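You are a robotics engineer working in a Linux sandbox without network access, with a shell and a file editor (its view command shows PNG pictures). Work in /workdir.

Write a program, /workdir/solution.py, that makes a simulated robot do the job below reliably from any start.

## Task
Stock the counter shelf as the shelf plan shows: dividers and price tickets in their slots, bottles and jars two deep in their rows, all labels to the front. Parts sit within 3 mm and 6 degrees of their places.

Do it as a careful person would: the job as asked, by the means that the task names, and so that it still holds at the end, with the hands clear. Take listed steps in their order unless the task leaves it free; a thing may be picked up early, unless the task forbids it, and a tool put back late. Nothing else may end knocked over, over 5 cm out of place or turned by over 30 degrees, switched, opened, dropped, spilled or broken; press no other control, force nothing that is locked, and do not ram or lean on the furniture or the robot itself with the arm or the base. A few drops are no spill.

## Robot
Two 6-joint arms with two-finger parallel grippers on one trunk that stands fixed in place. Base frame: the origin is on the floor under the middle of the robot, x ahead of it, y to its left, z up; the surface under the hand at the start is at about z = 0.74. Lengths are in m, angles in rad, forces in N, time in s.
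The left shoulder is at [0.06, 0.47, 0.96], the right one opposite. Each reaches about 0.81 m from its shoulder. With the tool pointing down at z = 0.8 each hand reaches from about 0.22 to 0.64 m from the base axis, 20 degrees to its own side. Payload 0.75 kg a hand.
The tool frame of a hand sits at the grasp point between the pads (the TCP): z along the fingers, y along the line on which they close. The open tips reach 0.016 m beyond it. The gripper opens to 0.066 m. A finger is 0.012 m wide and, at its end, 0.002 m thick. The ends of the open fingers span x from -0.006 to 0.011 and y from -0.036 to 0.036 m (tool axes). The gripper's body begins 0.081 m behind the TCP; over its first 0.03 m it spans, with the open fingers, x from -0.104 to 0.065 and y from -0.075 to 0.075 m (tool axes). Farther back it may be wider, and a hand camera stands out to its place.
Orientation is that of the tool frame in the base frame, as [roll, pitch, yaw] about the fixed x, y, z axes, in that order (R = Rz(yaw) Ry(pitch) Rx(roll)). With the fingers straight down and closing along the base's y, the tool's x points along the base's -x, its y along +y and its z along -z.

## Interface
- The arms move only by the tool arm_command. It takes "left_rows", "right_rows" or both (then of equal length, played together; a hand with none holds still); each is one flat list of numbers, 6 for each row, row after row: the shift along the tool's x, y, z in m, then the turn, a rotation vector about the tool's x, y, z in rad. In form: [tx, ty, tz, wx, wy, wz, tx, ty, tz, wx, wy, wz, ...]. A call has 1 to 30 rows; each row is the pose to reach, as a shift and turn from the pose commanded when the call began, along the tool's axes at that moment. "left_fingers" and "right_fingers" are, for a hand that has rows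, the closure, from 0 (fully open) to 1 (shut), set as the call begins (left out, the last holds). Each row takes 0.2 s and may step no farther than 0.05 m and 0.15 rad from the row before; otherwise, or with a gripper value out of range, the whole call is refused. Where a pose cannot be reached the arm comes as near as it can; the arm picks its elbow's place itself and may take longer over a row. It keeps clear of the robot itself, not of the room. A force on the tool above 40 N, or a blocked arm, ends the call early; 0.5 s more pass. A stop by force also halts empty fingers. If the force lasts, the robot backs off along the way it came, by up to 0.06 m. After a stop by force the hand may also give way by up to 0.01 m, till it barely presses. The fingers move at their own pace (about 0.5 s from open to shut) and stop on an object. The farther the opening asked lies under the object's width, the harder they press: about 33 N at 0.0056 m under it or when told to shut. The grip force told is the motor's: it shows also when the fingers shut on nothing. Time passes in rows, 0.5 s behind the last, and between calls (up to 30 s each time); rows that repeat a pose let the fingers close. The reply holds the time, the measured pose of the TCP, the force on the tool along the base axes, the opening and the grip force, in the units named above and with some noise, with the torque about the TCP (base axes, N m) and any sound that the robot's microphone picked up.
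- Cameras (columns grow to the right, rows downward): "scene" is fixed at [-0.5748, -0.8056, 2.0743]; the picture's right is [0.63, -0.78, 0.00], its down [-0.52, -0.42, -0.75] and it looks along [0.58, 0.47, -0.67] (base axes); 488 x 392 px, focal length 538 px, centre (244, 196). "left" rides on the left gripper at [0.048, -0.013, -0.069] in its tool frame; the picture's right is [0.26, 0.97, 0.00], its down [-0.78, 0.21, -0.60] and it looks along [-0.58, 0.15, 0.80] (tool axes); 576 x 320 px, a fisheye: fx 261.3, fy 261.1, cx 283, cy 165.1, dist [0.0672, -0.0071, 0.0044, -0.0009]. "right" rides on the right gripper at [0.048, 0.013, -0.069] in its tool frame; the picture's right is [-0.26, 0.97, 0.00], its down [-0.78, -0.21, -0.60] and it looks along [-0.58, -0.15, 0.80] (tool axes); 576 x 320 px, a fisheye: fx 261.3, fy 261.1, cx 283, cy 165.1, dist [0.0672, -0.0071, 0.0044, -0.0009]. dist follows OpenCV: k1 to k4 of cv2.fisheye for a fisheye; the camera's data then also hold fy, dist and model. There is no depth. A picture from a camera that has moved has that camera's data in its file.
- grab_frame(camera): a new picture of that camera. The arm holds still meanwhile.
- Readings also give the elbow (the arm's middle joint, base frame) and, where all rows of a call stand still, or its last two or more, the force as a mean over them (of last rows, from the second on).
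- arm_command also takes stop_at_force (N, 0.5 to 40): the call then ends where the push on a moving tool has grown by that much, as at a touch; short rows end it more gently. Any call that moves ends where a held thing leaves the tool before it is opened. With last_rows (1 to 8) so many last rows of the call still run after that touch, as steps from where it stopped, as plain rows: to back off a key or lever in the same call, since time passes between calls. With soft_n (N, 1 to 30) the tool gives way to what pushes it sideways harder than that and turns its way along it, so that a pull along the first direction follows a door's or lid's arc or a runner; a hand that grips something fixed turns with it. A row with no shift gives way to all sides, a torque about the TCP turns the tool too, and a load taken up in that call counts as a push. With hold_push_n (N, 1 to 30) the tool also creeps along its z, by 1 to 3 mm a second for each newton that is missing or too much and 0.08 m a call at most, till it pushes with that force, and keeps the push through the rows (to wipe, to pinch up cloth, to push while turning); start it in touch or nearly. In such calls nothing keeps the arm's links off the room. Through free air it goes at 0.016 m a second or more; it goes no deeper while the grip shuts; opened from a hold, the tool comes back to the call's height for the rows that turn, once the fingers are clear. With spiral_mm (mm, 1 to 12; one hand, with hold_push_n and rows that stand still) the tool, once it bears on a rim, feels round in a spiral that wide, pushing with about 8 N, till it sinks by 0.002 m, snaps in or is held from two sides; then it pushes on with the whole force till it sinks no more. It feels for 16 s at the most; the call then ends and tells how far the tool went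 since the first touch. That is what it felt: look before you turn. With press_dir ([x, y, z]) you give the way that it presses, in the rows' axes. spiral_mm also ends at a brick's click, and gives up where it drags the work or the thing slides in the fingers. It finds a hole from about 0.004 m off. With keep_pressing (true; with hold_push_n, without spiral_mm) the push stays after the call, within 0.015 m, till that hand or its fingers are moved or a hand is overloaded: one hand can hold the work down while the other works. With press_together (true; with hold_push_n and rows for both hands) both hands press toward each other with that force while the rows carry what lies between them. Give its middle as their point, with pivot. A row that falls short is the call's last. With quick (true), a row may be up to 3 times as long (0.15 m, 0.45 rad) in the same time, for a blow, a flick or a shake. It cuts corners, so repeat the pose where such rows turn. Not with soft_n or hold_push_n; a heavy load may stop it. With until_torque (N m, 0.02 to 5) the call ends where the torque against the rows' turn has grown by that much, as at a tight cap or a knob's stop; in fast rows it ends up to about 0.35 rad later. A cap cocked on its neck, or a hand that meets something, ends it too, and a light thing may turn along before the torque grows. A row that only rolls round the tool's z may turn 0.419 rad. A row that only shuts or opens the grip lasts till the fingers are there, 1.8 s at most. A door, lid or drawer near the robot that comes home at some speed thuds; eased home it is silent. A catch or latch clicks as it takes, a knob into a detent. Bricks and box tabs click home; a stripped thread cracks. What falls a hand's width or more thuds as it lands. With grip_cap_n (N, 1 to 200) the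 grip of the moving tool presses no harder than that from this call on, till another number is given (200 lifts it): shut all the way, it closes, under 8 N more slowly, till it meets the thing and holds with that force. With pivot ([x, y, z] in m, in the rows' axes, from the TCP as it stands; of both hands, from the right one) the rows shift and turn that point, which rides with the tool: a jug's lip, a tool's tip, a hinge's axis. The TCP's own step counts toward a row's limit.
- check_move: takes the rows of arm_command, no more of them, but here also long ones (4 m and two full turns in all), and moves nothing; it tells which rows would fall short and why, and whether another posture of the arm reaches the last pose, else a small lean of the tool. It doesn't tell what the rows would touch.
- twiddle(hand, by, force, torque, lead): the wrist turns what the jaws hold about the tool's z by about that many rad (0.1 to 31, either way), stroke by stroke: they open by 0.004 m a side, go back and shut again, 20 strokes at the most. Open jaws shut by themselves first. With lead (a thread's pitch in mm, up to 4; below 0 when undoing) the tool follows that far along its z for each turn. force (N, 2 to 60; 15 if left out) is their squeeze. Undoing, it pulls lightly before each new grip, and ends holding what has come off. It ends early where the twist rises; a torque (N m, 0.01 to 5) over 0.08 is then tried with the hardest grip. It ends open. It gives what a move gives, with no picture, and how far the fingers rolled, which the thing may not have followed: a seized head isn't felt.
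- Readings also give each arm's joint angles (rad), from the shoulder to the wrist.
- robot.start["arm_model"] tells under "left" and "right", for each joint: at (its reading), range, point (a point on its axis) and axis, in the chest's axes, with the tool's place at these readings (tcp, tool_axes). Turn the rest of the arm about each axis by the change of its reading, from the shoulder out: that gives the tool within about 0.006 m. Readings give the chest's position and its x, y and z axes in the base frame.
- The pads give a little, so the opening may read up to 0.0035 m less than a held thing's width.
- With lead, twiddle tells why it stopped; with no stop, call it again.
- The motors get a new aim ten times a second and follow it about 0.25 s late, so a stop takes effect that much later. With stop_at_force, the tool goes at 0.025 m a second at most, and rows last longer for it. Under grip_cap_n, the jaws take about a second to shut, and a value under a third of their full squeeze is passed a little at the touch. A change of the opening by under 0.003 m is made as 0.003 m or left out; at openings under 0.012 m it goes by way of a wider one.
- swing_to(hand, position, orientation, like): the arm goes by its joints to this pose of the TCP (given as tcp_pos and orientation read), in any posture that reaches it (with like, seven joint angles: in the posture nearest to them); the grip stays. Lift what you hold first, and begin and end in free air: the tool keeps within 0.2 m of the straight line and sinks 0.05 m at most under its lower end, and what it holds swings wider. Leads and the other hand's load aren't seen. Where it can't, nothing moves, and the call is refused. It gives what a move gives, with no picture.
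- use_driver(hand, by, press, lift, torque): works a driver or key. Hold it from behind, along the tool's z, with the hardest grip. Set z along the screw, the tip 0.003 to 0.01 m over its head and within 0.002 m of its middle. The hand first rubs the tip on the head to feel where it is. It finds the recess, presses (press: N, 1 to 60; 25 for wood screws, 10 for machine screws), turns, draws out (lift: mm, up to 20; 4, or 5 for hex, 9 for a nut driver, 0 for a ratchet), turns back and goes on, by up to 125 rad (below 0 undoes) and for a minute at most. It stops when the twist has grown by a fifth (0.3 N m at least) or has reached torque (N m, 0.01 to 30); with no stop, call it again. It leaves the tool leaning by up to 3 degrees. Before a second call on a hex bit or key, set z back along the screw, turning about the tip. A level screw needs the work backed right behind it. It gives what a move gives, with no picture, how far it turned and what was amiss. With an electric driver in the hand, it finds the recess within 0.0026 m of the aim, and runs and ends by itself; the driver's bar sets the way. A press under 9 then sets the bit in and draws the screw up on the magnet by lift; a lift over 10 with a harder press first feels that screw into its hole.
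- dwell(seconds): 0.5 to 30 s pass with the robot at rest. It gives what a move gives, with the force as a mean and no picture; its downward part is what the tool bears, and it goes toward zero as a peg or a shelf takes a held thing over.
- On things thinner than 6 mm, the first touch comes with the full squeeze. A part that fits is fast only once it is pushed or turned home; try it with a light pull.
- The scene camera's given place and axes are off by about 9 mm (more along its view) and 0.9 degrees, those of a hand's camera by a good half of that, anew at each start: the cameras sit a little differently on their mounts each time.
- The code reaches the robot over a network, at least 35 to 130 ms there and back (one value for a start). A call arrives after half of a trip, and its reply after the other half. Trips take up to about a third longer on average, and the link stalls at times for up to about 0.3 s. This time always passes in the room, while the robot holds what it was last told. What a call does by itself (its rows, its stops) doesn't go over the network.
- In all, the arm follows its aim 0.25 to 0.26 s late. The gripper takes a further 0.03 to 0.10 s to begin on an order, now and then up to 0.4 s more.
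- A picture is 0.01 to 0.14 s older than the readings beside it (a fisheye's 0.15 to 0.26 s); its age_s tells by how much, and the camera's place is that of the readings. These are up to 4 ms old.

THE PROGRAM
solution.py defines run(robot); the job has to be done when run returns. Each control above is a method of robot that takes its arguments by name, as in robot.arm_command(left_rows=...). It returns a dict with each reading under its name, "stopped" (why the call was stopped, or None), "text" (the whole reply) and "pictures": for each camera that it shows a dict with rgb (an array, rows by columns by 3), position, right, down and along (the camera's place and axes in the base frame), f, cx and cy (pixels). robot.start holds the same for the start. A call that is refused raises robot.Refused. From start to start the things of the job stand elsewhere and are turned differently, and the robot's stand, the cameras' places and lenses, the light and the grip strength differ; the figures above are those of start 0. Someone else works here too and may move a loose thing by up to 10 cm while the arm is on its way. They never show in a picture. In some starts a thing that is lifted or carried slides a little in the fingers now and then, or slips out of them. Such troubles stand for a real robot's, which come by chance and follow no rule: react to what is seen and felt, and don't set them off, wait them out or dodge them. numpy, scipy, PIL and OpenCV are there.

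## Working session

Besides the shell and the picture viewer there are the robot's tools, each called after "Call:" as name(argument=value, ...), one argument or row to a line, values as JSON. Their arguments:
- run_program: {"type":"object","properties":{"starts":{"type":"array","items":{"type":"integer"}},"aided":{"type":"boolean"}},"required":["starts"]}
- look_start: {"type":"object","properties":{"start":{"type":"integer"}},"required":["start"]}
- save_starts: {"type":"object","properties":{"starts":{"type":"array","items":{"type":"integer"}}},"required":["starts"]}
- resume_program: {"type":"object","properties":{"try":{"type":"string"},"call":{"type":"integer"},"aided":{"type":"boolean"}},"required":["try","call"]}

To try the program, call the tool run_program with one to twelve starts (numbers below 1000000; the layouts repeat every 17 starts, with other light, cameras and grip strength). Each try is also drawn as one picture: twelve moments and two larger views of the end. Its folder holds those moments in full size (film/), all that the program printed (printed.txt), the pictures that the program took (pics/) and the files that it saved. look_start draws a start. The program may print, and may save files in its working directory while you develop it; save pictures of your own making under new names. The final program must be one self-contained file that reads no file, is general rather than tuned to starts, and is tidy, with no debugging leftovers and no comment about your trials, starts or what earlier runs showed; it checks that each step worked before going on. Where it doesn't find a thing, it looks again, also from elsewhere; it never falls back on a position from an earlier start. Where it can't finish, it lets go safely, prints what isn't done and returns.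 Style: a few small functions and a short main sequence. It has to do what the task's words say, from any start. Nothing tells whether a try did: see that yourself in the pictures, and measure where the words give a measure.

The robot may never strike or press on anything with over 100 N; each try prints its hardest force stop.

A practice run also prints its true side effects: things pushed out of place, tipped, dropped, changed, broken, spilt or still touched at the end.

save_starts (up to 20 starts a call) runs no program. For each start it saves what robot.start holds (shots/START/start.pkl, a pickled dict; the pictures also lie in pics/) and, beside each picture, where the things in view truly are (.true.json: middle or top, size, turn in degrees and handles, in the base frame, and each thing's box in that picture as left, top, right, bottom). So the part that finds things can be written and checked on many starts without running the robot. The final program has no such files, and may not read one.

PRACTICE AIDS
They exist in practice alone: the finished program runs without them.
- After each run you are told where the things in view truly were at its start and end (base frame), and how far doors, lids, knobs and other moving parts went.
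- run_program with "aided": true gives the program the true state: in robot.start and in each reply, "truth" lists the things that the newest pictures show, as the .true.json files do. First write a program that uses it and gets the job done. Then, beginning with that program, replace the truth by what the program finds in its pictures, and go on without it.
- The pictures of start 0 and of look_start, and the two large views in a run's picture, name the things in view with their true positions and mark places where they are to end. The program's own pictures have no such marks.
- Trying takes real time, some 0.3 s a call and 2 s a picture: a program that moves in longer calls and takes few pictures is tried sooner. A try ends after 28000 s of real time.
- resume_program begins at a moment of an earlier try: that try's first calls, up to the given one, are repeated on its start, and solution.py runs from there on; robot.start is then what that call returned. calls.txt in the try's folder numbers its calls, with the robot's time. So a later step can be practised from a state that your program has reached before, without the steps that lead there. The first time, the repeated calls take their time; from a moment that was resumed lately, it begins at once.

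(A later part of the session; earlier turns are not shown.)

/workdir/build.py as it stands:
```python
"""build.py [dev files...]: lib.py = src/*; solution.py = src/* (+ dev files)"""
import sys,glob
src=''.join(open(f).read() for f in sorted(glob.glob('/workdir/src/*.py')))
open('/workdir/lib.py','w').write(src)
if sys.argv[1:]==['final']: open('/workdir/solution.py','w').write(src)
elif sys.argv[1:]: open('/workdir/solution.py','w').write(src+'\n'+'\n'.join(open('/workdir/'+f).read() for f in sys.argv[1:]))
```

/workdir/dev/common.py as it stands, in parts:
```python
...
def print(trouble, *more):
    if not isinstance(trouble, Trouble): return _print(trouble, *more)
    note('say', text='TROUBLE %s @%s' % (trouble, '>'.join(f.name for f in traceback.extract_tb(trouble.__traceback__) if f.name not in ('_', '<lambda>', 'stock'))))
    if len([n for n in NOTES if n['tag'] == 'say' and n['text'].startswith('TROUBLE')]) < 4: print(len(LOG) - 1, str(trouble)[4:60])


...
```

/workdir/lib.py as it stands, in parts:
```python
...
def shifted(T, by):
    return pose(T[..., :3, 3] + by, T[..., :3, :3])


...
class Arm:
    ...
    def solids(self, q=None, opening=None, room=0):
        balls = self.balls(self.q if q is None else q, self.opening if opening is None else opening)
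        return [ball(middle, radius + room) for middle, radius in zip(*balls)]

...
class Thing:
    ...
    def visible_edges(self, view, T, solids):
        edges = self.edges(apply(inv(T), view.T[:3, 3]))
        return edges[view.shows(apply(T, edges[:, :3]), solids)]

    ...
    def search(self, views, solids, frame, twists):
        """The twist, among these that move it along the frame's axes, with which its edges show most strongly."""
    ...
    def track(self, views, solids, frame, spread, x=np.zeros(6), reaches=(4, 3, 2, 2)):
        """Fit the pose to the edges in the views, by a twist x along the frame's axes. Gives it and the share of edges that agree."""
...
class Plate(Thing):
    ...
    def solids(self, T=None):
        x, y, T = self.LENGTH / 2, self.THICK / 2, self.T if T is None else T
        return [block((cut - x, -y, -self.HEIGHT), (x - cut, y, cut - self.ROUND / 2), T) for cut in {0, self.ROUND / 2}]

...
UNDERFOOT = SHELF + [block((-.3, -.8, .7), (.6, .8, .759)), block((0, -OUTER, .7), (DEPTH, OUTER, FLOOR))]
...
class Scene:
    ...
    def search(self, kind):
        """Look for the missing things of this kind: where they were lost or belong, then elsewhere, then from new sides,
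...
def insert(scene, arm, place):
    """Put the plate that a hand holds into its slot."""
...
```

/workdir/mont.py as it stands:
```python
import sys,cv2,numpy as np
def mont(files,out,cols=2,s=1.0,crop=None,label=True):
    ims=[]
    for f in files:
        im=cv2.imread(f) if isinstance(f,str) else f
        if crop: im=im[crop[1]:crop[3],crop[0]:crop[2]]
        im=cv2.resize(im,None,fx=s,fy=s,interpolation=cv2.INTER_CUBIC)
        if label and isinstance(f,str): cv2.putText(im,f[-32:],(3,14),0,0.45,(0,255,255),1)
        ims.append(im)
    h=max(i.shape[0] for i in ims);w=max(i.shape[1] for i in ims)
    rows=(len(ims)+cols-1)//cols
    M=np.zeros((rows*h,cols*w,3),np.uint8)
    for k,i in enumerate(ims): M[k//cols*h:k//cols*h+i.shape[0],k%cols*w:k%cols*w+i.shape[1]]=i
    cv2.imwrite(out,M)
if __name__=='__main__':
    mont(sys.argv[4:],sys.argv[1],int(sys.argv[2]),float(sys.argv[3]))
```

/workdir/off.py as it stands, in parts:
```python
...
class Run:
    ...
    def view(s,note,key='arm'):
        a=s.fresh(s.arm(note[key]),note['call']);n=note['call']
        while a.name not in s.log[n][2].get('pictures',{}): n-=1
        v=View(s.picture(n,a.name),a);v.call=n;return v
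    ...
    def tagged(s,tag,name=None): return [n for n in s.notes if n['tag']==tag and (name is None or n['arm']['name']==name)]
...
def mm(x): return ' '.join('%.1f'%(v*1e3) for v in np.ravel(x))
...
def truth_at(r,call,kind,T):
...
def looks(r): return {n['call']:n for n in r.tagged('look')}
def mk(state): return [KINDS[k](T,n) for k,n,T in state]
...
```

```bash
cd /workdir && cat src/e_things.py src/f_containers.py
```

```text
# ---------------------------------------------------------------- the goods

LEVEL_TWISTS = lattice(*[np.linspace(-.008, .008, 17)] * 2, [0], [0], [0], np.radians(np.arange(-4, 5)))
FALLING_TWISTS = lattice([0], [0], np.linspace(-.02, .004, 25), [0], [0], [0])
PLANE_TWISTS = lattice(np.linspace(-.012, .012, 17), [0], np.linspace(-.012, .012, 17), [0], np.radians(np.arange(-10, 11)), [0])


class Thing:
    """One of the goods. T is the pose of the middle of its top; its print faces its own -y."""
    TWISTS = LEVEL_TWISTS

    def __init__(self, T, name=None):
        self.T, self.name, self.target = T, name, None
        self.stocked = self.lost = self.label_read = False
        self.failures = self.tries = 0

    def __str__(self):
        return ' '.join(filter(None, (self.name, self.kind.__name__.lower())))

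    @property
    def kind(self):
        return next(kind for kind in KINDS if isinstance(self, kind))

    def marks(self, T=None):
        """Points on it that a look should take in."""
        return np.vstack([skin(solid) for solid in self.solids(T)])[::2]

    def identify(self, views, solids):
        """Name the thing by its colours, and tell whether they fit its kind."""
        return True

    def visible_edges(self, view, T, solids):
        edges = self.edges(apply(inv(T), view.T[:3, 3]))
        return edges[view.shows(apply(T, edges[:, :3]), solids)]

    def ways(self, place):
        """The poses in which it sits rightly in a place."""
        return [place]

    def off(self, place):
        """How far it is from sitting in a place, as a share of what is allowed; a degree is kept back for the reading of its label."""
        twists = between(np.array(self.ways(place)), self.T)
        return np.maximum(np.linalg.norm(twists[:, :3], axis=1) / .003, np.linalg.norm(twists[:, 3:], axis=1) / np.radians(5)).min()

    def moved(self, frame, twist):
        return nudge(frame, twist) @ inv(frame) @ self.T

    def search(self, views, solids, frame, twists):
        """The twist, among these that move it along the frame's axes, with which its edges show most strongly."""
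        score = 0
        for view in views:
            edges = self.visible_edges(view, self.T, solids)
            uv, normal = edge_normals(view, edges, inv(self.T) @ view.T)
            J = jacobian(lambda x: (view.project(edges[:, :3], inv(self.moved(frame, x)) @ view.T) * normal).sum(1), np.zeros(6))[1]
            steps, slope = edge_slopes(view, edges, uv, normal, 40)
            slope = np.sqrt(slope.clip(0, 25)) * view.sees(uv[:, None] + steps[:, None] * normal[:, None])
            at = np.rint((twists @ J.T - steps[0]) * 2).astype(int).clip(0, len(steps) - 1)
            score = score + slope[np.arange(len(edges)), at].sum(1)
        return twists[np.argmax(score)]

    def track(self, views, solids, frame, spread, x=np.zeros(6), reaches=(4, 3, 2, 2)):
        """Fit the pose to the edges in the views, by a twist x along the frame's axes. Gives it and the share of edges that agree."""
        for reach in reaches:
            T, found, count = self.moved(frame, x), [], 0
            for view in views:
                edges = self.visible_edges(view, T, solids)
                uv, normal, strength = find_edges(view, edges, inv(T) @ view.T, reach)
                good = (strength > 2.5) & view.sees(uv)
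                found.append((view, edges[good, :3], uv[good], normal[good]))
                count += len(edges)
            x, _, r = solve(lambda x: np.concatenate([((view.project(P, inv(self.moved(frame, x)) @ view.T) - uv) * normal).sum(1)
                                                      for view, P, uv, normal in found]) * 3 / reach, spread, x)
        return self.moved(frame, x), (abs(r) < 1.8).sum() / max(count, 20)

    def first_fit(self, views, solids):
        """The pose and the share of edges that agree, starting from a candidate's rough pose."""
        return self.track(views, solids, self.T, self.STANDING, reaches=(6, 4, 3, 2))


class Plate(Thing):
    """A flat part: LENGTH along its x, THICK along its y."""
    STANDING, HELD = (.005, .005, .0007, .01, .004, .1), (.004, .0005, .004, .005, .08, .005)
    LIFT, WEIGHT, HEAVY = .04, .5, False

    def solids(self, T=None):
        x, y, T = self.LENGTH / 2, self.THICK / 2, self.T if T is None else T
        return [block((cut - x, -y, -self.HEIGHT), (x - cut, y, cut - self.ROUND / 2), T) for cut in {0, self.ROUND / 2}]

    @classmethod
    def grasps(cls):
        """Tool poses with the pads on the two faces, just under the top, and a cost for each."""
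        heading, tilt, roll, shift = lattice((0, np.pi), np.radians(np.arange(0, 76, 5)), (0, np.pi), cls.SHIFTS).T
        R = aim(heading, tilt, roll)
        return pose(np.outer(shift * np.cos(heading), X) - .013 * Z - R @ PAD, R), .2 * abs(tilt - .4) + .5 * abs(shift) / cls.LENGTH

    def off(self, place):
        """How far it is from sitting in a slot, as a share of what is allowed; the slot itself guides it sideways and lengthwise."""
        twist = min(between(np.array(self.ways(place)), self.T), key=np.linalg.norm)
        return abs(twist / (.008, .008, .004, .2, .1, .1)).max()

    def outline(self):
        """Corners (x, 0, z), clockwise as seen from the front."""
        arc = np.linspace(0, np.pi / 2, 4 if self.ROUND else 1)
        right = np.c_[self.LENGTH / 2 - self.ROUND * (1 - np.sin(arc)), 0 * arc, -self.ROUND * (1 - np.cos(arc))]
        right = np.vstack([right, (self.LENGTH / 2, 0, -self.HEIGHT)])
        return np.vstack([right[::-1] * (-1, 1, 1), right])

    def edges(self, eye):
        """Seen from the side, the outline of the face; seen from above, both edges of the top and the ends."""
        corners, out, frontal = self.outline(), [], abs(eye[1]) > .55 * np.linalg.norm(eye)
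        ahead = np.roll(corners, -1, 0)
        normals = np.cross(unit(ahead - corners), Y)
        facing = ((eye - corners) * normals).sum(1) > 0
        for k, (a, b, normal) in enumerate(zip(corners, ahead, normals)):
            count = int(np.linalg.norm(b - a) / .004) + 1
            for side in (1, -1):
                shift, face_shows = Y * side * self.THICK / 2, side * eye[1] > self.THICK / 2
                if face_shows and frontal:
                    out.append(edge(a + shift, b + shift, count, -normal, self.face_step(normal, side)))
                elif face_shows and facing[k]:
                    out.append(edge(a + shift, b + shift, count, -side * Y, LIGHTER if normal[2] > .7 else ANY))
                elif (face_shows or facing[k]) and not frontal:
                    out.append(edge(a + shift, b + shift, count, -normal if face_shows else -side * Y))
            if facing[k] != facing[k - 1] and not frontal:
                out.append(edge(a - Y * self.THICK / 4, a + Y * self.THICK / 4, 3, -normal - normals[k - 1]))
        return np.vstack(out)

    @classmethod
    def candidates(cls, view, middle, span, z):
        """Poses, best first, at which the view shows a pale strip like this part's top edge."""
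        size, gap, length = int(span * 2000), int(cls.THICK * 1000) + 1, int((cls.LENGTH - cls.ROUND) * 1000)
        red, _, blue, free = cv2.split(view.from_above(middle, span, z))
        layers = cv2.merge([np.log(blue + 10) - .6 * np.log(red + 10), np.float32(blue > .8 * red), free])
        found = []
        for yaw in np.arange(-90, 90, 1.5):
            M = cv2.getRotationMatrix2D((size / 2, size / 2), yaw, 1)
            shade, pale, free = cv2.split(cv2.blur(cv2.warpAffine(layers, M, (size, size)), (5, 3)))
            ridge = np.minimum(shade - np.roll(shade, gap, 0), shade - np.roll(shade, -gap, 0)).clip(-.05, .15) / .15
            ridge *= pale * cv2.erode(free, np.ones((2 * gap + 1, 1)))
            beyond = cv2.blur(ridge, (14, 1)).clip(0)
            score = cv2.blur(ridge, (length, 1)) - .3 * (np.roll(beyond, length // 2 + 14, 1) + np.roll(beyond, -length // 2 - 14, 1))
            for v, u in np.argwhere((score > .4) & (score == cv2.dilate(score, np.ones((15, 31))))):
                xy = cv2.invertAffineTransform(M) @ (u, v, 1) / 1000 + middle[:2] - span
                found.append((score[v, u], upright(*xy, z, np.radians(yaw))))
        out = []
        for _, T in sorted(found, key=lambda f: -f[0]):
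            if all((abs(between(other, T)[:2]) > (.8 * cls.LENGTH, .012)).any() for other in out):
                out.append(T)
        return out

    def colours(self, views, solids, depths):
        """Logarithms of the colours that show on the top edge (depth 0) or on the faces, against each view's brightness."""
        out = [np.zeros((1, 3))]
        for view in views:
            eye = apply(inv(self.T), view.T[:3, 3])
            points = apply(self.T, lattice(np.linspace(-.44, .44, 25) * self.LENGTH, [any(depths) * np.sign(eye[1]) * self.THICK / 2], -np.array(depths)))
            if abs(eye[1]) > .1 * eye[2] or not any(depths):
                out.append(np.log(sample(view.rgb, view.project(points[view.shows(points, solids)])) + 10) - np.log(view.brightness))
        return np.vstack(out)


class Divider(Plate):
    LENGTH, THICK, HEIGHT, ROUND, STORED, SHELVED = .124, .004, .064, .014, .810, .820
    COUNT, ALIKE, SOUGHT_AT, SPREAD = 4, 4, (-.05, .32, .8), (.08, .08, 0)
    GRIPPED, OPENING, SUNK, DIP, INSET, SHIFTS = .003, .024, .014, .09, .0038, (0, -.015, -.03, -.042)
    SEEN_FROM = (-.3, -.4, 1), (-.6, .5, 1), (-.8, -.6, 1), (0, 0, 1), (-1, 0, 1)

    def places(self):
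        return [upright(.0898, y, self.SHELVED) for y in DIVIDER_SLOTS]

    @staticmethod
    def face_step(normal, side):
        return DARKER

    def ways(self, place):
        return [place, place @ upright(0, 0, 0, np.pi)]

    def identify(self, views, solids):
        top, face = (np.median(self.colours(views, solids, depths), 0) for depths in ([0], (.007, .012, .02)))
        return top[2] > top[0] - .05 and face.mean() + .1 < top.mean() < .35 and face.mean() < -.12 and face[2] > face[0] - .4


class Ticket(Plate):
    LENGTH, THICK, HEIGHT, ROUND, STORED, SHELVED = .060, .005, .048, 0, .796, .818
    COUNT, ALIKE, SOUGHT_AT, SPREAD = 4, 1, (-.09, 0, .79), (.04, .18, 0)
    GRIPPED, OPENING, SUNK, DIP, INSET, SHIFTS = .004, .018, .012, .13, .006, (.01, 0, -.01, -.02)
    SEEN_FROM = (-.8, -.1, 1), (-1, .1, .6), (-.4, 0, 1), (-.8, -.6, 1), (-.8, .6, 1)
    # The logarithms of red to green and of green to blue in each header, against the white top edge.
    HEADERS = {'coriander': (-.04, -.05), 'tandoori': (.55, .1), 'herb': (-.17, .21), 'cheese': (.18, .46)}

    def places(self):
        return [upright(.0098, TICKET_SLOTS[self.name], self.SHELVED, -np.pi / 2)]

    @staticmethod
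    def face_step(normal, side):
        return (0, -.3, -.7) if normal[2] > .7 and side < 0 else ANY

    def edges(self, eye):
        header = edge((-.027, -.0025, -.017), (.027, -.0025, -.017), 10, -Z, (0, .3, .7))
        return np.vstack([super().edges(eye)] + [header] * int(eye[1] < -.4 * eye[2]))

    def identify(self, views, solids):
        self.T = self.T @ upright(0, 0, 0, np.pi * (self.T[0, 1] < 0))
        top, header = np.median(self.colours(views, solids, [0]), 0), self.colours(views, solids, (.005, .009, .013))
        header = np.median(header[header.min(1) <= np.median(header.min(1))], 0) - top
        self.name = min(self.HEADERS, key=lambda name: np.linalg.norm(np.diff(header) + self.HEADERS[name]))
        return top.mean() > .1 and top[2] > top[0] - .22 and header.min() < -.6


TURNS = 72
LANES = {'coriander': (.08, .16), 'tandoori': (0,), 'herb': (-.08,), 'cheese': (-.16,)}
ROWS = .125, .055


def rim(radius, z, angles, inward, colour):
    """Edge rows along a level circle. Inward is given as (outward from the axis, up)."""
    out = np.c_[np.cos(angles), np.sin(angles), 0 * angles]
    return np.c_[out * radius + Z * z, np.cross(Z, out), out * inward[0] + Z * inward[1], np.tile(colour, (len(angles), 1))]


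def flanks(eye, radius, top, bottom, count, colour):
    """Edge rows along the two sides of an upright cylinder's outline."""
    angles = np.arctan2(eye[1], eye[0]) + np.arccos(min(radius / np.hypot(*eye[:2]), 1)) * np.array([1, -1])
    return [edge(radius * out + Z * top, radius * out + Z * bottom, count, -out, colour) for out in turn(2, angles) @ X]


class Container(Thing):
    """A bottle or a jar, with a coloured cap."""
    STANDING, HELD = (.005, .005, .0007, .001, .001, 1e-4), (.0015, .0015, .01, .008, .008, 1e-4)
    AS_SEEN, LIFT, HEAVY, TAKEN_AT = (.002, .002, .002, .005, .005, 1e-4), .065, True, .011

    def places(self):
        return [upright(x, y, self.SHELVED, -np.pi / 2) for x in ROWS for y in LANES[self.name]]

    def solids(self, T=None):
        return [column(radius, low, high, self.T if T is None else T) for radius, low, high in self.PROFILE]

    @classmethod
    def grasps(cls):
        """Tool poses with the pads on two sides, by tilt and roll and then by heading, and a cost for each tilt and roll."""
        tilt, roll = lattice(np.radians(np.arange(0, 91, 10)), (0, np.pi)).T
        R = aim(np.arange(TURNS) * 2 * np.pi / TURNS, tilt[:, None], roll[:, None])
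        return pose(-cls.TAKEN_AT * Z - R @ PAD, R), .1 * abs(tilt - .7)

    def cap_edges(self, eye):
        toward, half = np.arctan2(eye[1], eye[0]), np.arccos(min(self.CAP / np.hypot(*eye[:2]), 1))
        angles = np.linspace(-np.pi, np.pi, int(self.CAP * 1600), endpoint=False)
        near = abs(angles) < half
        out = [rim(self.CAP - .0003, -.0003, toward + angles[~near if eye[2] > 0 else near], (-1, -.1), self.TINT)]
        if half:
            out += [rim(self.CAP, -self.SKIRT, toward + angles[abs(angles) < half - .3], (0, 1), self.TINT),
                    *flanks(eye, self.CAP, -.003, .003 - self.SKIRT, 5, self.TINT)]
        return out

    def edges(self, eye):
        out = self.cap_edges(eye)
        top, bottom = self.LABEL
        if np.hypot(*eye[:2]) > self.RADIUS + .4 * (eye[2] - top):
            out += [*flanks(eye, self.RADIUS + .0002, top - .002, bottom - .006, 12, (0, 0, 0)),
                    rim(self.RADIUS, top, np.arctan2(eye[1], eye[0]) + np.linspace(-1, 1, 15), (0, -1), (0, .3, .7))]
        return np.vstack(out)

    def unwrap(self, view, heights, solids):
        """The colours all round the body, degree by degree from behind, and how well each of them shows."""
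        out = turn(2, np.radians(np.arange(360) + .5)) @ Y
        points = apply(self.T, out * self.RADIUS + Z * heights[:, None, None])
        to_eye = view.T[:3, 3] - points
        facing = (unit(to_eye) * (out @ self.T[:3, :3].T)).sum(-1).clip(.15) - .15
        return sample(view.rgb, view.project(points)) + 8, facing / np.linalg.norm(to_eye, axis=-1) * view.shows(points, solids)

    def ink(self, view, solids):
        """How much darker than the paper the label is, in eight rows, and how well each place shows."""
        rgb, weight = self.unwrap(view, np.linspace(*self.LABEL, 36)[2:-2], solids)
        light = np.float32(np.log(rgb @ (.25, .25, .5)))
        paper = cv2.blur(cv2.dilate(light * (weight > 0), np.ones((17, 9))), (9, 5))
        dark = np.sqrt((paper - light).clip(.04, .9)).reshape(8, 4, 360).mean(1)
        return gaussian_filter1d(dark, 1, mode='wrap'), weight.reshape(8, 4, 360).min(1)

    def read_label(self, views, solids=()):
        """The turn about its axis by which the label's print stands off this pose, and how well the print matches.
        The outline is fitted to each view first, since a shift sideways would pass for a turn."""
        pattern = np.array([[SHADES.index(c) for c in row] for row in LABELS[self.name]], float)
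        pattern = gaussian_filter1d(pattern.repeat(3, 1), 1.2, mode='wrap')
        patterns = np.array([np.roll(pattern, shift, 1) for shift in range(-180, 180)])
        score, total = np.zeros(360), 1e-9
        for view in views:
            ink, weight = type(self)(self.track([view], solids, self.T, self.AS_SEEN)[0]).ink(view, solids)
            a, b = (x - (x * weight).sum(-1, keepdims=True) / (weight.sum(-1, keepdims=True) + 1e-9) for x in (patterns, ink))
            match = (a * b * weight).sum((1, 2)) / np.sqrt((a * a * weight).sum((1, 2)) * (b * b * weight).sum() + 1e-9)
            score, total = score + match * weight.sum() * min((weight > 0).sum() / 500, 1), total + weight.sum()
        return np.radians(score.argmax() - self.FRONT), score.max() / total

    @classmethod
    def candidates(cls, view, middle, span, z):
        """Poses, best first, at which the view shows a disc like this kind's cap."""
        image, radius = view.from_above(middle, span, z), cls.CAP * 1000
        free = image[..., 3].copy()
        tint = cls.tinted(image[..., :3] + 8) * free
        reach = np.hypot(*np.indices((81, 81)) - 40)
        disc, ring = np.float32(reach < radius - 1), np.float32(abs(reach - radius - 3) < 2)
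        inside = cv2.filter2D(tint, -1, disc / disc.sum())
        covered = inside / (cv2.filter2D(free, -1, disc / disc.sum()) + 1e-3)
        score = covered - .5 * cv2.filter2D(tint, -1, ring / ring.sum())
        out = []
        peaks = np.argwhere((score == cv2.dilate(score, np.ones((21, 21)))) & (score > .62) & (covered > .9) & (inside > .5))
        for v, u in sorted(peaks, key=lambda peak: -score[tuple(peak)]):
            T = upright(*middle[:2] - span + (u / 1000, v / 1000), z)
            if all(np.linalg.norm(T - other) > 2 * cls.RADIUS - .01 for other in out):
                out.append(T)
        return out


class Jar(Container):
    RADIUS, HEIGHT, CAP, SKIRT, STORED, SHELVED, TINT = .027, .088, .026, .021, .832, .858, (-.4, -.3, .7)
    PROFILE, LABEL, FRONT = [(RADIUS, -HEIGHT, 0)], (-.039, -.070), 180.1
    COUNT, ALIKE, SOUGHT_AT, SPREAD = 6, 6, (.03, -.36, .82), (.12, .08, 0)
    GRIPPED, OPENING, WEIGHT = .051, OPEN, 2.3
    SEEN_FROM = (-.5, .3, 1), (-.4, -.6, 1), (-1, 0, 1), (0, 0, 1), (0, .7, 1)
    # The logarithms of red to green and of green to blue in each dip.
    HUES = {'tandoori': (1, .35), 'herb': (-.45, 1), 'cheese': (.35, 1)}

    def identify(self, views, solids):
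        heights = np.r_[np.arange(-.038, -.026, .002), np.arange(-.079, -.072, .002)]
        rgb, weight = (np.concatenate(part) for part in zip(*(self.unwrap(view, heights, solids) for view in views)))
        hue = -np.diff(np.log(rgb))
        hue = (hue * (weight * (hue ** 2).sum(-1) * (rgb.argmin(-1) == 2))[..., None]).sum((0, 1))
        self.name = max(self.HUES, key=lambda name: hue @ unit(np.array(self.HUES[name])))
        return True

    @staticmethod
    def tinted(rgb):
        return rgb[..., 2] > 1.8 * rgb[..., :2].max(-1)


class Bottle(Container):
    RADIUS, HEIGHT, CAP, SKIRT, STORED, SHELVED, TINT = .0235, .196, .0148, .022, .940, .966, (.7, -.4, -.3)
    PROFILE, LABEL, FRONT = [(RADIUS, -HEIGHT, -.055), (.019, -.055, -.035), (CAP, -.035, 0)], (-.113, -.166), 179
    COUNT, ALIKE, SOUGHT_AT, SPREAD = 4, 4, (.2, .31, .92), (.09, .08, 0)
    GRIPPED, OPENING, WEIGHT = .028, .048, 3.2
    SEEN_FROM = (-.6, -.3, 1), (-1, .4, .8), (-.7, -.7, .7), (-.2, 0, 1), (-1, 0, .5)

    def identify(self, views, solids):
        self.name = 'coriander'
        return True

    @staticmethod
    def tinted(rgb):
        return (rgb[..., 0] > 2 * rgb[..., 1:].max(-1)) & (rgb[..., 0] > 90)


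class Fallen(Container):
    """A container that lies on the counter, with its own y upward. It is taken round its body, where it balances."""
    STANDING, HELD, TWISTS, OPENING = (.008, .003, .008, .04, .15, 1e-4), Plate.HELD, PLANE_TWISTS, OPEN
    COUNT, SOUGHT_AT, SPREAD = 1, (0, 0, COUNTER), (.15, .6, 0)
    SEEN_FROM = (0, 0, 1), (-.7, 0, 1), (-.3, .6, 1), (-.3, -.6, 1), (.2, 0, 1)

    @classmethod
    def candidates(cls, view, middle, span, z):
        """Places, best first, at which the view shows a patch of the cap's colour."""
        image = view.from_above(middle, span, z)
        score = cv2.GaussianBlur(cls.tinted(image[..., :3] + 8) * image[..., 3], (0, 0), cls.CAP * 500)
        peaks = np.argwhere((score == cv2.dilate(score, np.ones((31, 31)))) & (score > .4))
        return [upright(*middle[:2] - span + (u / 1000, v / 1000), z) for v, u in sorted(peaks, key=lambda peak: -score[tuple(peak)])]

    def first_fit(self, views, solids):
        """The best of the fits with the body lying this way and that from the cap."""
        fits = []
        for yaw in np.radians(np.arange(0, 360, 20)):
            lying = type(self)(self.T @ pose(R=turn(2, yaw) @ turn(0, np.pi / 2)) @ pose(Z * self.SKIRT / 2))
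            fits.append(lying.track(views, solids, lying.T, self.STANDING, lying.search(views, solids, lying.T, self.TWISTS)))
        return max(fits, key=lambda fit: fit[1])


class FallenJar(Fallen, Jar):
    GRIPPED, TAKEN_AT = .053, .046


class FallenBottle(Fallen, Bottle):
    GRIPPED, TAKEN_AT = .046, .115


KINDS, FALLEN = (Divider, Ticket, Bottle, Jar), {Bottle: FallenBottle, Jar: FallenJar}
```

```bash
cd /workdir && grep -n "def solve" -A22 src/a_geometry.py; cat off.py; cat tmp/g3.py; cat dev/topple.py; cat dev/full.py; cat tmp/mkres.py
```

```text
93:def solve(f, spread, x=None, rounds=3, outlier=1.):
94-    """Robust least squares on f(x), with x held near zero by its spread. Gives x, its information and f(x)."""
95-    spread = np.asarray(spread, float)
96-    x = np.zeros(len(spread)) if x is None else x
97-    for _ in range(rounds):
98-        r, J = jacobian(f, x)
99-        w = 1 / (1 + (r / outlier) ** 2)
100-        H = J.T @ (J * w[:, None]) + np.diag(spread ** -2)
101-        x = x - np.linalg.solve(H, J.T @ (w * r) + x / spread ** 2)
102-    return x, H, f(x)
103-
104-
105-# ---------------------------------------------------------------- solids
106-
107-def block(low, high, T=np.eye(4)):
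108-    """A solid is its middle's pose, its half sizes and a radius that is added round about its z."""
109-    low, high = np.array(low, float), np.array(high, float)
110-    return T @ pose((low + high) / 2), abs(high - low) / 2, 0.
111-
112-
113-def column(radius, low, high, T):
114-    return T @ pose((0, 0, (low + high) / 2)), np.array([0, 0, (high - low) / 2]), radius
115-
"""offline helpers"""
from lib import *
import pickle,glob,json,os
from mont import mont
np.set_printoptions(precision=4,suppress=True,linewidth=200)
class NOBODY:
    solids=staticmethod(lambda:[])
class Run:
    def __init__(s,d):
        s.dir=d if d.startswith('/') else '/workdir/runs/'+d;s.log,s.notes=pickle.load(open(s.dir+'/log.pkl','rb'));s.start=s.log[0][2]
        files=sorted([f for f in glob.glob(s.dir+'/pics/*.png') if not os.path.basename(f).startswith('000')],key=lambda f:int(os.path.basename(f).split('_')[0]))
        calls=[i for i,l in enumerate(s.log) if l[0]=='grab_frame'];s.files=dict(zip(calls[::-1],files[::-1]))
    def picture(s,n,name):
        p=dict(s.log[n][2]['pictures'][name]);p['rgb']=cv2.imread(s.files[n])[...,::-1].copy();return p
    def arm(s,state):
        a=Arm(s,state['name']);vars(a).update({k:v for k,v in state.items() if k!='partner'});a.other=s.arm(state['partner']) if 'partner' in state else NOBODY;return a
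    def view(s,note,key='arm'):
        a=s.fresh(s.arm(note[key]),note['call']);n=note['call']
        while a.name not in s.log[n][2].get('pictures',{}): n-=1
        v=View(s.picture(n,a.name),a);v.call=n;return v
    def fresh(s,a,n):
        while 'left_tcp_pos' not in s.log[n][2]: n-=1
        for x in a,a.other:
            if x is not NOBODY: x.read(s.log[n][2])
        return a
    def tagged(s,tag,name=None): return [n for n in s.notes if n['tag']==tag and (name is None or n['arm']['name']==name)]
def bgr(v,s=1,gamma=1):
    im=(255*(v.rgb[...,::-1].clip(0,255)/255)**gamma).astype(np.uint8)
    return cv2.resize(im,None,fx=s,fy=s,interpolation=cv2.INTER_CUBIC) if s!=1 else np.ascontiguousarray(im)
def dots(im,uv,s=1,c=(0,255,0),r=1):
    for u in np.reshape(uv,(-1,2)): cv2.circle(im,tuple(np.int32((u+.5)*s).tolist()),r,c,-1)
    return im
def truth(start):
    T={}
    for f in glob.glob(f'/workdir/shots/{start%17}/pics/*.true.json'):
        for t in json.load(open(f))['things']: T[(t['name'],tuple(t['centre']))]=t
    return list(T.values())
def true_base(r):
    l,rr=[r.arm(r.tagged('cal',h)[-1]['arm']).shoulder for h in('left','right')]
    d=l-rr;yaw=np.arctan2(d[1],d[0])-np.pi/2;m=(l+rr)/2
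    return upright(m[0],m[1],0,yaw)@pose((-.06,0,0))
def things(r,start,word):
    B=true_base(r);return [(t,B@upright(*t['centre'],np.radians(t['yaw']))) for t in truth(start) if word in t['name']]
def zoom(v,P,f=900,w=500,h=400,gamma=.7):
    "upright pinhole picture toward P; returns image and a projector"
    e=v.T[:3,3];z=unit(np.array(P)-e);x=np.cross(z,Z) if abs(z[2])<.97 else np.cross(z,X)*-1;x=unit(x);R=np.c_[x,np.cross(z,x),z]
    g=np.stack(np.meshgrid((np.arange(w)-w/2)/f,(np.arange(h)-h/2)/f),-1);g=np.concatenate([g,np.ones((h,w,1))],-1)@R.T
    uv=v.project(e+g).astype(np.float32);im=cv2.remap(bgr(v,1,gamma),uv,None,cv2.INTER_CUBIC)
    def pr(Q):
        Q=(np.asarray(Q)-e)@R;return Q[...,:2]/Q[...,2:]*f+(w/2,h/2)
    return im,pr
SURVEYS={int(d.split('start')[1]):d for d in sorted(glob.glob('/workdir/runs/00[78]_start*'))}
def sheet(r,notes,out='/workdir/tmp/a.png',cols=4,s=1,crop=None,draw=None):
    ims=[]
    for n in notes:
        v=r.view(n);im=bgr(v,s,.75)
        if draw: draw(im,v,n)
        if crop: im=np.ascontiguousarray(im[crop[1]*s:crop[3]*s,crop[0]*s:crop[2]*s])
        cv2.putText(im,'%d %s'%(n['call'],n['tag']),(3,14),0,.5,(0,255,255),1);ims.append(im)
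    mont(ims,out,cols)
def shelf_at(r):
    p=inv(true_base(r))[:2,3]*1e3;return np.array([np.round((p[0]-30)/50)*50+30,np.round((p[1]-25)/50)*50+25])/1e3
def mm(x): return ' '.join('%.1f'%(v*1e3) for v in np.ravel(x))
def tw(x): return mm(x[:3])+'/'+' '.join('%.1f'%v for v in np.degrees(x[3:]))
KINDS={k.__name__:k for k in(Divider,Ticket,Bottle,Jar,FallenJar,FallenBottle)}
def truth_at(r,call,kind,T):
    "true pose (top middle, upright assumed) of the thing nearest to T at this call"
    if not hasattr(r,'shelf'): r.shelf=shelf_at(r)
    L=r.log[call][2].get('truth')
    if not L: return None
    k=KINDS[kind];c=apply(T,(0,0,-k.HEIGHT/2));best=None
    for t in L:
        if kind.lower() in t['name']:
            p=np.array(t['centre'])-(*r.shelf,0)
            if best is None or np.linalg.norm(p-c)<np.linalg.norm(best[0]-c): best=p,t
    return best and (c-best[0],np.degrees(wrap(yaw_of(T)-np.radians(best[1]['yaw']))) if k is not Divider else np.degrees(wrap(2*(yaw_of(T)-np.radians(best[1]['yaw'])))/2),best[1])
def looks(r): return {n['call']:n for n in r.tagged('look')}
def mk(state): return [KINDS[k](T,n) for k,n,T in state]
def overlay(r,n,size=(450,340),which='after',gamma=.7):
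    "zoomed pictures of a refine note, with the fitted edges"
    th=mk(n['things']);t=th.pop(n['index']);t.T=n[which];S=UNDERFOOT+[s for o in th for s in o.solids()];out=[];L=looks(r)
    for c in n['views']:
        v=r.view(L[c]);P=apply(t.T,(0,0,-t.HEIGHT/2));d=np.linalg.norm(P-v.T[:3,3])
        im,pr=zoom(v,P,min(size)*d/(max(t.HEIGHT,getattr(t,'LENGTH',0)*.8)+.04),*size,gamma)
        e=t.visible_edges(v,t.T,S)
        if len(e):
            uv,nr,st=find_edges(v,e,inv(t.T)@v.T,2);ok=(st>2.5)&(abs(((uv-v.project(apply(t.T,e[:,:3])))*nr).sum(1))<1.2)
            dots(im,pr(apply(t.T,e[ok,:3]))-.5,1,(0,255,0),1);dots(im,pr(apply(t.T,e[~ok,:3]))-.5,1,(0,0,255),1)
        cv2.putText(im,'%d %s %s %.2f'%(c,L[c]['arm']['name'][0],n['why'],n['share']),(3,14),0,.5,(0,255,255),1);out.append(im)
    return out
def scene_at(r,call):
    "offline scene as of the last look at or before this call, with the arms as at this call"
    n=[n for n in r.tagged('look') if n['call']<=call][-1];sc=Scene(r);sc.things=mk(n['things'])
    for a in sc.arms:
        st=n['arm'] if n['arm']['name']==a.name else n['arm']['partner'];vars(a).update({k:v for k,v in st.items() if k!='partner'})
        a.open_view=r.view([x for x in r.tagged('look',a.name) if x['why']=='calibrate'][-1])
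    for m in r.notes:
        if n['call']<=m['call']<=call and m['tag']=='refine':
            sc.things[m['index']].T=m['after']
    for m in r.tagged('follow'):
        if m['call']<=call:
            a=sc.arms[m['name']=='right'];a.q,a.target,a.command=m['q'],m['target'],m['command']
    return sc
import sys; sys.path.insert(0,'.')
from off import *
r=Run('036_start265')
print([(n['call'],n['text'][:60]) for n in r.tagged('say') if 645<=n['call']<=900 and not n['text'].startswith('sl')][:14])
r=Run('036_start266')
for call in 806,859:
  for phantom in 1,0:
    sc=scene_at(r,call)
    if not phantom: sc.things=[t for t in sc.things if t.T[1,3]<.5]
    t=[t for t in sc.things if isinstance(t,Jar) and t.T[0,3]<-.05][0]; t.T=upright(*t.T[:3,3],-np.pi/2); goal=t.places()[0]
    if call==859: sc.vacated[Jar]=[np.array([-.0323,-.2977,.8337])]
    g,c=grasps_of(t)
    for a in sc.arms:
        R=container_ratings(sc,a,t,pose(goal[:3,3])@g,c[:,None]); ok=np.isfinite(R[0])
        print(call,phantom,a.name,'goal grasps',ok.sum(),'leavable',(ok&np.isfinite(R[4])).sum(),'tilts',sorted(set(np.round(np.degrees(np.arccos(-g[...,2,2][ok]))).astype(int).tolist())),end=' | ')
    try: arm,grasp,target=plan_container(sc,t,goal); print(arm.name,mm(target[:3,3]),round(np.degrees(yaw_of(target))))
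    except Trouble as e: print(e)


TOPPLE = {}


@hook(globals(), 'set_down')
def _(old, scene, arm, place):
    "test set-up: once per kind, lay the load over on the counter instead of setting it down"
    thing = arm.load
    if not TOPPLE:
        rng = TOPPLE['rng'] = np.random.default_rng(int(abs(scene.arms[0].offset).sum() * 1e7))
        TOPPLE.update({Bottle: rng.integers(0, 5), Jar: rng.integers(0, 6)})
    rng = TOPPLE['rng']
    if not isinstance(thing, Fallen):
        TOPPLE[thing.kind] -= 1
    if TOPPLE[thing.kind] != -1 or isinstance(thing, Fallen):
        return old(scene, arm, place)
    solids, shelf = FIXTURES + scene.goods(thing), SHELF + [block((0, -OUTER, .7), (DEPTH, OUTER, .9))]
    scene.park(arm.other)
    for _ in range(1500):
        foot = np.r_[rng.uniform(-.12, .15), arm.side * rng.uniform(.1, .45), .795 if thing.kind is Jar else .785]
        R0 = turn(2, rng.uniform(-1.2, 1.2)) @ thing.T[:3, :3]
        across = unit((R0 @ inv(arm.hold)[:3, 1]) * (1, 1, 0)) * rng.choice([-1, 1])
        lean = lambda a: pose(foot, Rotation.from_rotvec(np.cross(Z, across) * a).as_matrix() @ R0) @ pose(Z * thing.HEIGHT)
        T, flat = lean(.9 if thing.kind is Jar else .4), thing.marks(lean(np.pi / 2))
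        if gap(flat, np.zeros(len(flat)), scene.goods(thing) + shelf) < .025 or flat[:, 0].min() + scene.arms[0].base[0, 3] * -1 < .3:
            continue
        tool = T @ inv(arm.hold)
        if strain(arm, tool[None], thing, solids)[0] < 1 and arm.overload(arm.joints(tool), thing) < -.2 and arm.way_to(arm.joints(tool), scene.obstacles(arm)):
            arm.go(arm.joints(tool), scene.obstacles(arm))
            say('TOPPLE', thing, mm(foot), mm(across / 10)); _print('laid', str(thing), len(LOG) - 1)
            release(arm)
            raise Trouble('the test has laid it over')
    TOPPLE[thing.kind] += 1
    return old(scene, arm, place)
_run = run


@recorded
def run(robot):
    try:
        _run(robot)
    finally:
        print(' '.join(n['kind'][0] + '-+'[int(n['stocked'])] for n in NOTES if n['tag'] == 'moved'))
        robot.grab_frame(camera='scene')
"""mkres.py RUN CALL: dev/resume.py restores the scene of that moment and goes on with the containers"""
import sys,base64; sys.path.insert(0,'.')
from off import *
r=Run(sys.argv[1]); call=int(sys.argv[2]); n=[n for n in r.tagged('look') if n['call']>=call][0]
arms={s['name']:{k:s[k].tolist() for k in('base','offset','mount')} for s in(n['arm'],n['arm']['partner'])}
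things=[(k,nm,T.tolist()) for k,nm,T in n['things']]
vac=[m['T'][:3,3].tolist() for m in r.tagged('move') if m['kind']=='Jar' and not on_shelf(m['T'])]
open('dev/resume.py','w').write('''
ARMS, THINGS, VAC = %r, %r, %r


@hook(Scene, 'prepare')
def _(old, self):
    for a in self.arms:
        vars(a).update({k: np.array(v) for k, v in ARMS[a.name].items()})
        a.steady(); a.grip(OPEN); a.open_view = a.look(); note('cal', arm=arm_state(a))
    for k, name, T in THINGS:
        t = globals()[k](np.array(T), name); self.things.append(t)
        t.stocked = t.label_read = min(map(t.off, t.places())) < 1
        t.lost = t.T[2, 3] > t.SHELVED + .03
    for p in VAC: self.vacate(Jar(pose(p)))
'''%(arms,things,vac))
```

```bash
cd /workdir && cat dev/rec.py dev/common.py; cat tl.py; ls runs | tail -14; cat runs/036_start266/printed.txt | tail -40
```

```text
import pickle, traceback, time
np.set_printoptions(precision=4, suppress=True, linewidth=200)
LOG = []
NOTES = []


class Recorder:
    def __init__(self, robot):
        self.robot, self.start, self.Refused = robot, robot.start, robot.Refused
        self.keep('start', {}, robot.start)

    def keep(self, name, args, reply):
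        r = dict(reply)
        r['pictures'] = {k: {a: b for a, b in p.items() if a != 'rgb'} for k, p in (reply.get('pictures') or {}).items()}
        LOG.append((name, args, r))

    def __getattr__(self, name):
        def call(**args):
            try:
                reply = getattr(self.robot, name)(**args)
            except self.robot.Refused as e:
                LOG.append((name, args, {'refused': str(e)}))
                raise
            self.keep(name, dict(args), reply)
            return reply
        return call


def note(tag, **what):
    NOTES.append(dict(what, tag=tag, call=len(LOG) - 1))


def arm_state(a, first=True):
    if first:
        return dict(arm_state(a, False), partner=arm_state(a.other, False))
    return {k: np.copy(v) if isinstance(v, np.ndarray) else v for k, v in vars(a).items() if k in ('name', 'base', 'offset', 'mount', 'q', 'opening', 'command', 'heading', 'bias', 'target', 'hold')}


def recorded(main):
    def run(robot):
        try:
            main(Recorder(robot))
        except Exception:
            t = traceback.format_exc(); note("crash", text=t); print(t.strip().split("\n")[-1][:150])
        finally:
            pickle.dump((LOG, NOTES), open('log.pkl', 'wb'))
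    return run



rad = np.radians
SCENE = []


def mm(x):
    return ' '.join('%.1f' % (v * 1e3) for v in np.ravel(x))


def tw(x):
    return mm(x[:3]) + '/' + ' '.join('%.1f' % v for v in np.degrees(x[3:]))


def things_state():
    return [(type(t).__name__, t.name, t.T.copy()) for s in SCENE for t in s.things]


def hook(owner, name):
    def wrap_it(new):
        old = getattr(owner, name) if not isinstance(owner, dict) else owner[name]
        f = lambda *a, **k: new(old, *a, **k)
        owner.__setitem__(name, f) if isinstance(owner, dict) else setattr(owner, name, f)
    return wrap_it


@hook(Scene, '__init__')
def _(old, self, robot):
    old(self, robot); SCENE[:] = [self]


@hook(Arm, 'look')
def _(old, self):
    import sys
    v = old(self); v.call = len(LOG) - 1
    names, f = [], sys._getframe()
    while f:
        if f.f_code.co_name not in ('_', '<lambda>', 'look_again', '<listcomp>'): names.append(f.f_code.co_name)
        f = f.f_back
    note('look', why=names[0], arm=arm_state(self), things=things_state())
    return v


@hook(Scene, 'prepare')
def _(old, self):
    old(self)
    for a in self.arms: note('cal', arm=arm_state(a))


@hook(Scene, 'sort_out')
def _(old, self, kind, views, count, middle, z):
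    t = time.process_time(); out = old(self, kind, views, count, middle, z)
    note('sort', kind=kind.__name__, views=[v.call for v in views], count=count, things=things_state(), found=[(t.name, t.T.copy()) for t in out], cpu=time.process_time() - t)
    return out


def say(*a):
    note('say', text=' '.join(map(str, a)))


@hook(globals(), 'refine')
def _(old, scene, thing, views, frame=None):
    import sys
    h = scene.holder(thing); T0 = thing.T.copy(); why = sys._getframe(2).f_code.co_name
    rec = dict(why=why, kind=type(thing).__name__, name=thing.name, index=scene.things.index(thing), before=T0, views=[v.call for v in views], frame=frame,
               holder=h and arm_state(h), things=things_state())
    try:
        old(scene, thing, views, frame)
    finally:
        note('refine', after=thing.T.copy(), share=SHARE[0], **rec)


SHARE = [0]


@hook(Thing, 'track')
def _(old, *a, **k):
    out = old(*a, **k); SHARE[0] = out[1]; return out


@hook(Container, 'read_label')
def _(old, self, views, solids=()):
    out = old(self, views, solids); note('label', kind=type(self).__name__, name=self.name, angle=out[0], score=out[1], T=self.T.copy(), views=[v.call for v in views]); return out


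@hook(Arm, 'settle')
def _(old, self, target, point, within, *a, **k):
    n = len(LOG); old(self, target, point, within, *a, **k)
    note('settle', ok=np.linalg.norm(self.miss(target, point) / within) < 1 + .07 * (len(LOG) - n - 1), calls=len(LOG) - n, miss=self.miss(target, point), arm=arm_state(self), load=self.load and type(self.load).__name__)


@hook(Arm, 'follow')
def _(old, self, path, *a, **k):
    old(self, path, *a, **k); note('follow', name=self.name, q=self.q, target=self.target, command=self.command, heading=self.heading, bias=self.bias, load=self.load and type(self.load).__name__)


for _name in 'move_plate', 'move_container':
    @hook(globals(), _name)
    def _(old, scene, thing):
        note('move', kind=type(thing).__name__, name=thing.name, T=thing.T.copy())
        ok = False
        try:
            ok = old(scene, thing); return ok
        finally:
            place = min(thing.places(), key=thing.off)
            note('moved', kind=type(thing).__name__, name=thing.name, T=thing.T.copy(), stocked=bool(ok), off=min(between(np.array(thing.ways(place)), thing.T), key=np.linalg.norm))


_print = print


def print(trouble, *more):
    if not isinstance(trouble, Trouble): return _print(trouble, *more)
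    note('say', text='TROUBLE %s @%s' % (trouble, '>'.join(f.name for f in traceback.extract_tb(trouble.__traceback__) if f.name not in ('_', '<lambda>', 'stock'))))
    if len([n for n in NOTES if n['tag'] == 'say' and n['text'].startswith('TROUBLE')]) < 4: print(len(LOG) - 1, str(trouble)[4:60])


@hook(globals(), 'slide_in')
def _(old, arm, slot):
    n = len(LOG); ok = old(arm, slot); say('slide', arm.name[0], ok, len(LOG) - n); return ok


@hook(globals(), 'pick')
def _(old, scene, arm, thing, grasp):
    T = thing.T @ grasp
    say('pick', arm.name[0], 'tilt %.0f heading %.0f' % (np.degrees(np.arccos(-T[2, 2])), np.degrees(np.arctan2(T[1, 2], T[0, 2]))), 'cam', 'under' if T[2, 0] < 0 else 'over')
    old(scene, arm, thing, grasp)


@hook(globals(), 'stand_up')
def _(old, scene, thing):
    say('stand_up', thing, mm(thing.T[:3, 3]), 'axis', mm(thing.T[:3, 2] / 10))
    old(scene, thing); say('stood', mm(thing.T[:3, 3])); _print('stood up', len(LOG) - 1)
"tl.py run [first last]: timeline"
import sys
from off import *
r=Run(sys.argv[1]);a,b=([int(x) for x in sys.argv[2:4]]+[99999] if sys.argv[2:] else [0,99999])[:2]
for n in r.notes:
    c=n['call'];t=n['tag']
    if not a<=c<=b: continue
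    if t=='move': print('==',c,n['kind'],n['name'],mm(n['T'][:3,3]))
    elif t=='moved': print(' =>',c,n['stocked'],tw(n['off']))
    elif t=='refine':
        tr=truth_at(r,c,n['kind'],n['after'])
        print('  ',c,n['why'][:8],'%.2f'%n['share'],'d',tw(between(n['before'],n['after'])),'| err %s %.1f'%(mm(tr[0]),tr[1]) if tr else '')
    elif t=='label': print('  ',c,'label',n['name'],'%.0f %.2f'%(np.degrees(n['angle']),n['score']))
    elif t=='settle': print('  ',c,'settle',n['arm']['name'][0],n['ok'],n['calls'],mm(n['miss']))
    elif t=='sort': print('  ',c,'sort',n['kind'],len(n['views']),[x and x[:3] for x,_ in n['found']])
    elif t=='say': print('  ',c,'*',n['text'])
    elif t=='crash': print(n['text'][-int(os.environ.get('TB',300)):])
034_start257
034_start258
034_start259
034_start260
034_start261
035_start223
036_start262
036_start263
036_start265
036_start266
036_start268
036_start270
036_start272
036_start273
144 divider is not seen where it should be
laid coriander bottle 412
414 test has laid it over
810 tandoori jar is not seen where it should be
Not done: 1 of the 4 bottles.
Not done: 2 of the 6 jars.
D+ D+ D- D+ D+ T+ T+ T+ T+ B+ B- B- B- B- B+ B- B+ J- J- J+ J- J- J+ J- J- J+ J- J- J+ J- J- J- J- J- J- J- J- J- J- J- J- J- J- J- J- J- J- J- J- J-
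```

```bash
cd /workdir && export OMP_NUM_THREADS=1 OPENBLAS_NUM_THREADS=1 && python3 build.py && cat > tmp/h1.py <<'E'
import sys; sys.path.insert(0,'.')
from off import *
tot=0
for d in sorted(glob.glob('runs/03[0236]_start*')):
    if not os.path.exists(d+'/log.pkl'): continue
    r=Run(os.path.basename(d)); L=looks(r)
    for n in r.tagged('refine'):
        tot+=1
        if n['share']>=.5: continue
        th=mk(n['things']);t=th.pop(n['index']);t.T=n['before'];S=UNDERFOOT+[s for o in th for s in o.solids()]
        views=[r.view(L[c]) for c in n['views']]
        out=''
        if not n['holder'] and n['frame'] is None:
            for dz in 0,.002,-.002,.004,-.004:
                u=type(t)(shifted(t.T,Z*dz),t.name)
                T,sh=u.track(views,S,u.T,u.STANDING,u.search(views,S,u.T,u.TWISTS))
                tr=truth_at(r,n['call'],n['kind'],T)
                out+=' | %.2f %s'%(sh,mm(tr[0]) if tr else '')
        print(d[5:],n['call'],n['why'][:7],n['kind'],'held' if n['holder'] else '','%.2f'%n['share'],'n',[len(t.visible_edges(v,t.T,S)) for v in views],out)
print(tot)
E
time python3 tmp/h1.py
```

```text
030_start187 669 inspect Jar held 0.49 n [69, 31] 
032_start197 174 inspect Divider held 0.45 n [84] 
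032_start198 213 take Divider  0.41 n [65]  | 0.41 6.8 -0.3 -0.6 | 0.45 4.3 -0.4 1.4 | 0.45 9.4 -0.5 -2.5 | 0.49 1.8 -0.6 3.3 | 0.48 2.1 -0.2 -4.7
032_start198 234 inspect Divider held 0.37 n [84] 
032_start202 141 inspect Divider held 0.47 n [86] 
032_start206 516 inspect Bottle held 0.42 n [63, 19] 
032_start206 532 set_dow Bottle  0.31 n [70, 31]  | 0.31 0.4 -0.1 0.6 | 0.44 1.0 0.8 2.2 | 0.51 0.7 0.7 -1.4 | 0.47 1.1 1.1 2.5 | 0.50 0.8 0.7 -2.3
032_start207 528 inspect Jar held 0.47 n [71, 51] 
032_start208 775 set_dow Jar  0.46 n [82, 54]  | 0.46 -69.7 1.0 -0.5 | 0.52 -69.6 0.4 0.8 | 0.56 -69.8 0.7 -1.4 | 0.44 -73.0 3.0 2.2 | 0.64 -69.4 0.2 -2.0
033_start215 643 take Jar  0.48 n [51]  | 0.48 4.9 0.8 2.4 | 0.55 2.6 -0.9 3.2 | 0.54 6.5 0.9 2.0 | 0.47 -4.2 -7.6 5.7 | 0.28 3.8 0.3 -2.5
033_start225 483 set_dow Bottle  0.43 n [68, 31]  | 0.43 -0.8 -1.0 2.2 | 0.49 -1.2 -1.2 2.5 | 0.63 -0.5 -0.3 -0.5 | 0.45 -4.3 -4.7 4.8 | 0.64 -0.5 -0.3 -0.6
033_start228 527 set_dow Bottle  0.49 n [54, 28]  | 0.49 0.1 0.3 -0.5 | 0.76 -0.0 0.2 2.2 | 0.57 5.4 1.8 -1.3 | 0.74 -0.0 0.2 2.3 | 0.55 5.7 1.8 -1.6
033_start231 80 take Divider  0.48 n [83]  | 0.48 -0.8 1.3 0.3 | 0.54 -3.5 1.8 2.2 | 0.52 1.6 0.9 -1.4 | 0.51 -6.4 2.4 4.2 | 0.54 4.2 0.9 -3.2
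033_start231 108 take Divider  0.49 n [66]  | 0.49 -0.3 1.9 0.4 | 0.50 -2.7 2.3 2.4 | 0.48 2.0 1.6 -1.5 | 0.50 -5.1 2.8 4.3 | 0.47 4.5 1.4 -3.5
033_start231 485 inspect Bottle held 0.49 n [58, 20] 
033_start232 203 inspect Divider held 0.48 n [89] 
033_start232 224 inspect Divider held 0.46 n [90] 
033_start232 285 inspect Divider held 0.44 n [82] 
033_start232 291 inspect Divider held 0.45 n [82] 
033_start240 749 inspect Bottle held 0.44 n [42, 18] 
033_start242 117 inspect Divider held 0.49 n [88] 
033_start248 226 inspect Divider held 0.48 n [88] 
033_start248 482 inspect Bottle held 0.46 n [57, 18] 
033_start249 142 inspect Divider held 0.47 n [88] 
036_start263 455 look_cl Bottle  0.44 n [70]  | 0.44 6.3 1.0 -9.1 | 0.44 4.9 0.9 -7.1 | 0.41 7.8 0.7 -11.2 | 0.51 3.4 0.8 -4.9 | 0.43 9.1 0.8 -13.1
036_start265 480 move_co Bottle  0.48 n [70, 28]  | 0.73 -0.9 0.3 2.0 | 0.76 -1.0 0.3 2.1 | 0.76 -0.9 0.2 1.7 | 0.49 -6.0 -3.7 5.3 | 0.66 -0.8 0.4 0.3
036_start265 607 inspect Bottle held 0.40 n [0, 14] 
036_start265 611 inspect Bottle held 0.40 n [0, 14] 
036_start265 615 inspect Bottle held 0.40 n [0, 14] 
036_start265 619 inspect Bottle held 0.40 n [0, 14] 
036_start265 827 inspect Bottle held 0.45 n [0, 15] 
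036_start265 875 inspect Bottle held 0.40 n [0, 15] 
036_start265 915 inspect Bottle held 0.40 n [0, 15] 
036_start266 144 inspect Divider held 0.44 n [88] 
036_start266 151 inspect Divider held 0.49 n [88] 
036_start266 810 take Jar  0.41 n [48]  | 0.41 -1.0 -3.2 3.5 | 0.71 -2.6 -5.2 4.2 | 0.37 3.4 1.5 1.7 | 0.58 8.3 3.7 4.2 | 0.28 0.8 -1.5 -2.4
036_start266 823 take Jar  0.45 n [47]  | 0.45 2.8 1.1 1.9 | 0.47 0.6 -2.2 3.1 | 0.53 3.5 1.7 1.7 | 0.65 3.9 0.7 5.5 | 0.28 1.1 -1.4 -2.3
036_start272 771 inspect Jar held 0.49 n [69, 31] 
036_start273 700 inspect FallenJar held 0.42 n [56, 32] 
4832
real	0m11.310s
user	0m10.813s
sys	0m0.301s
```

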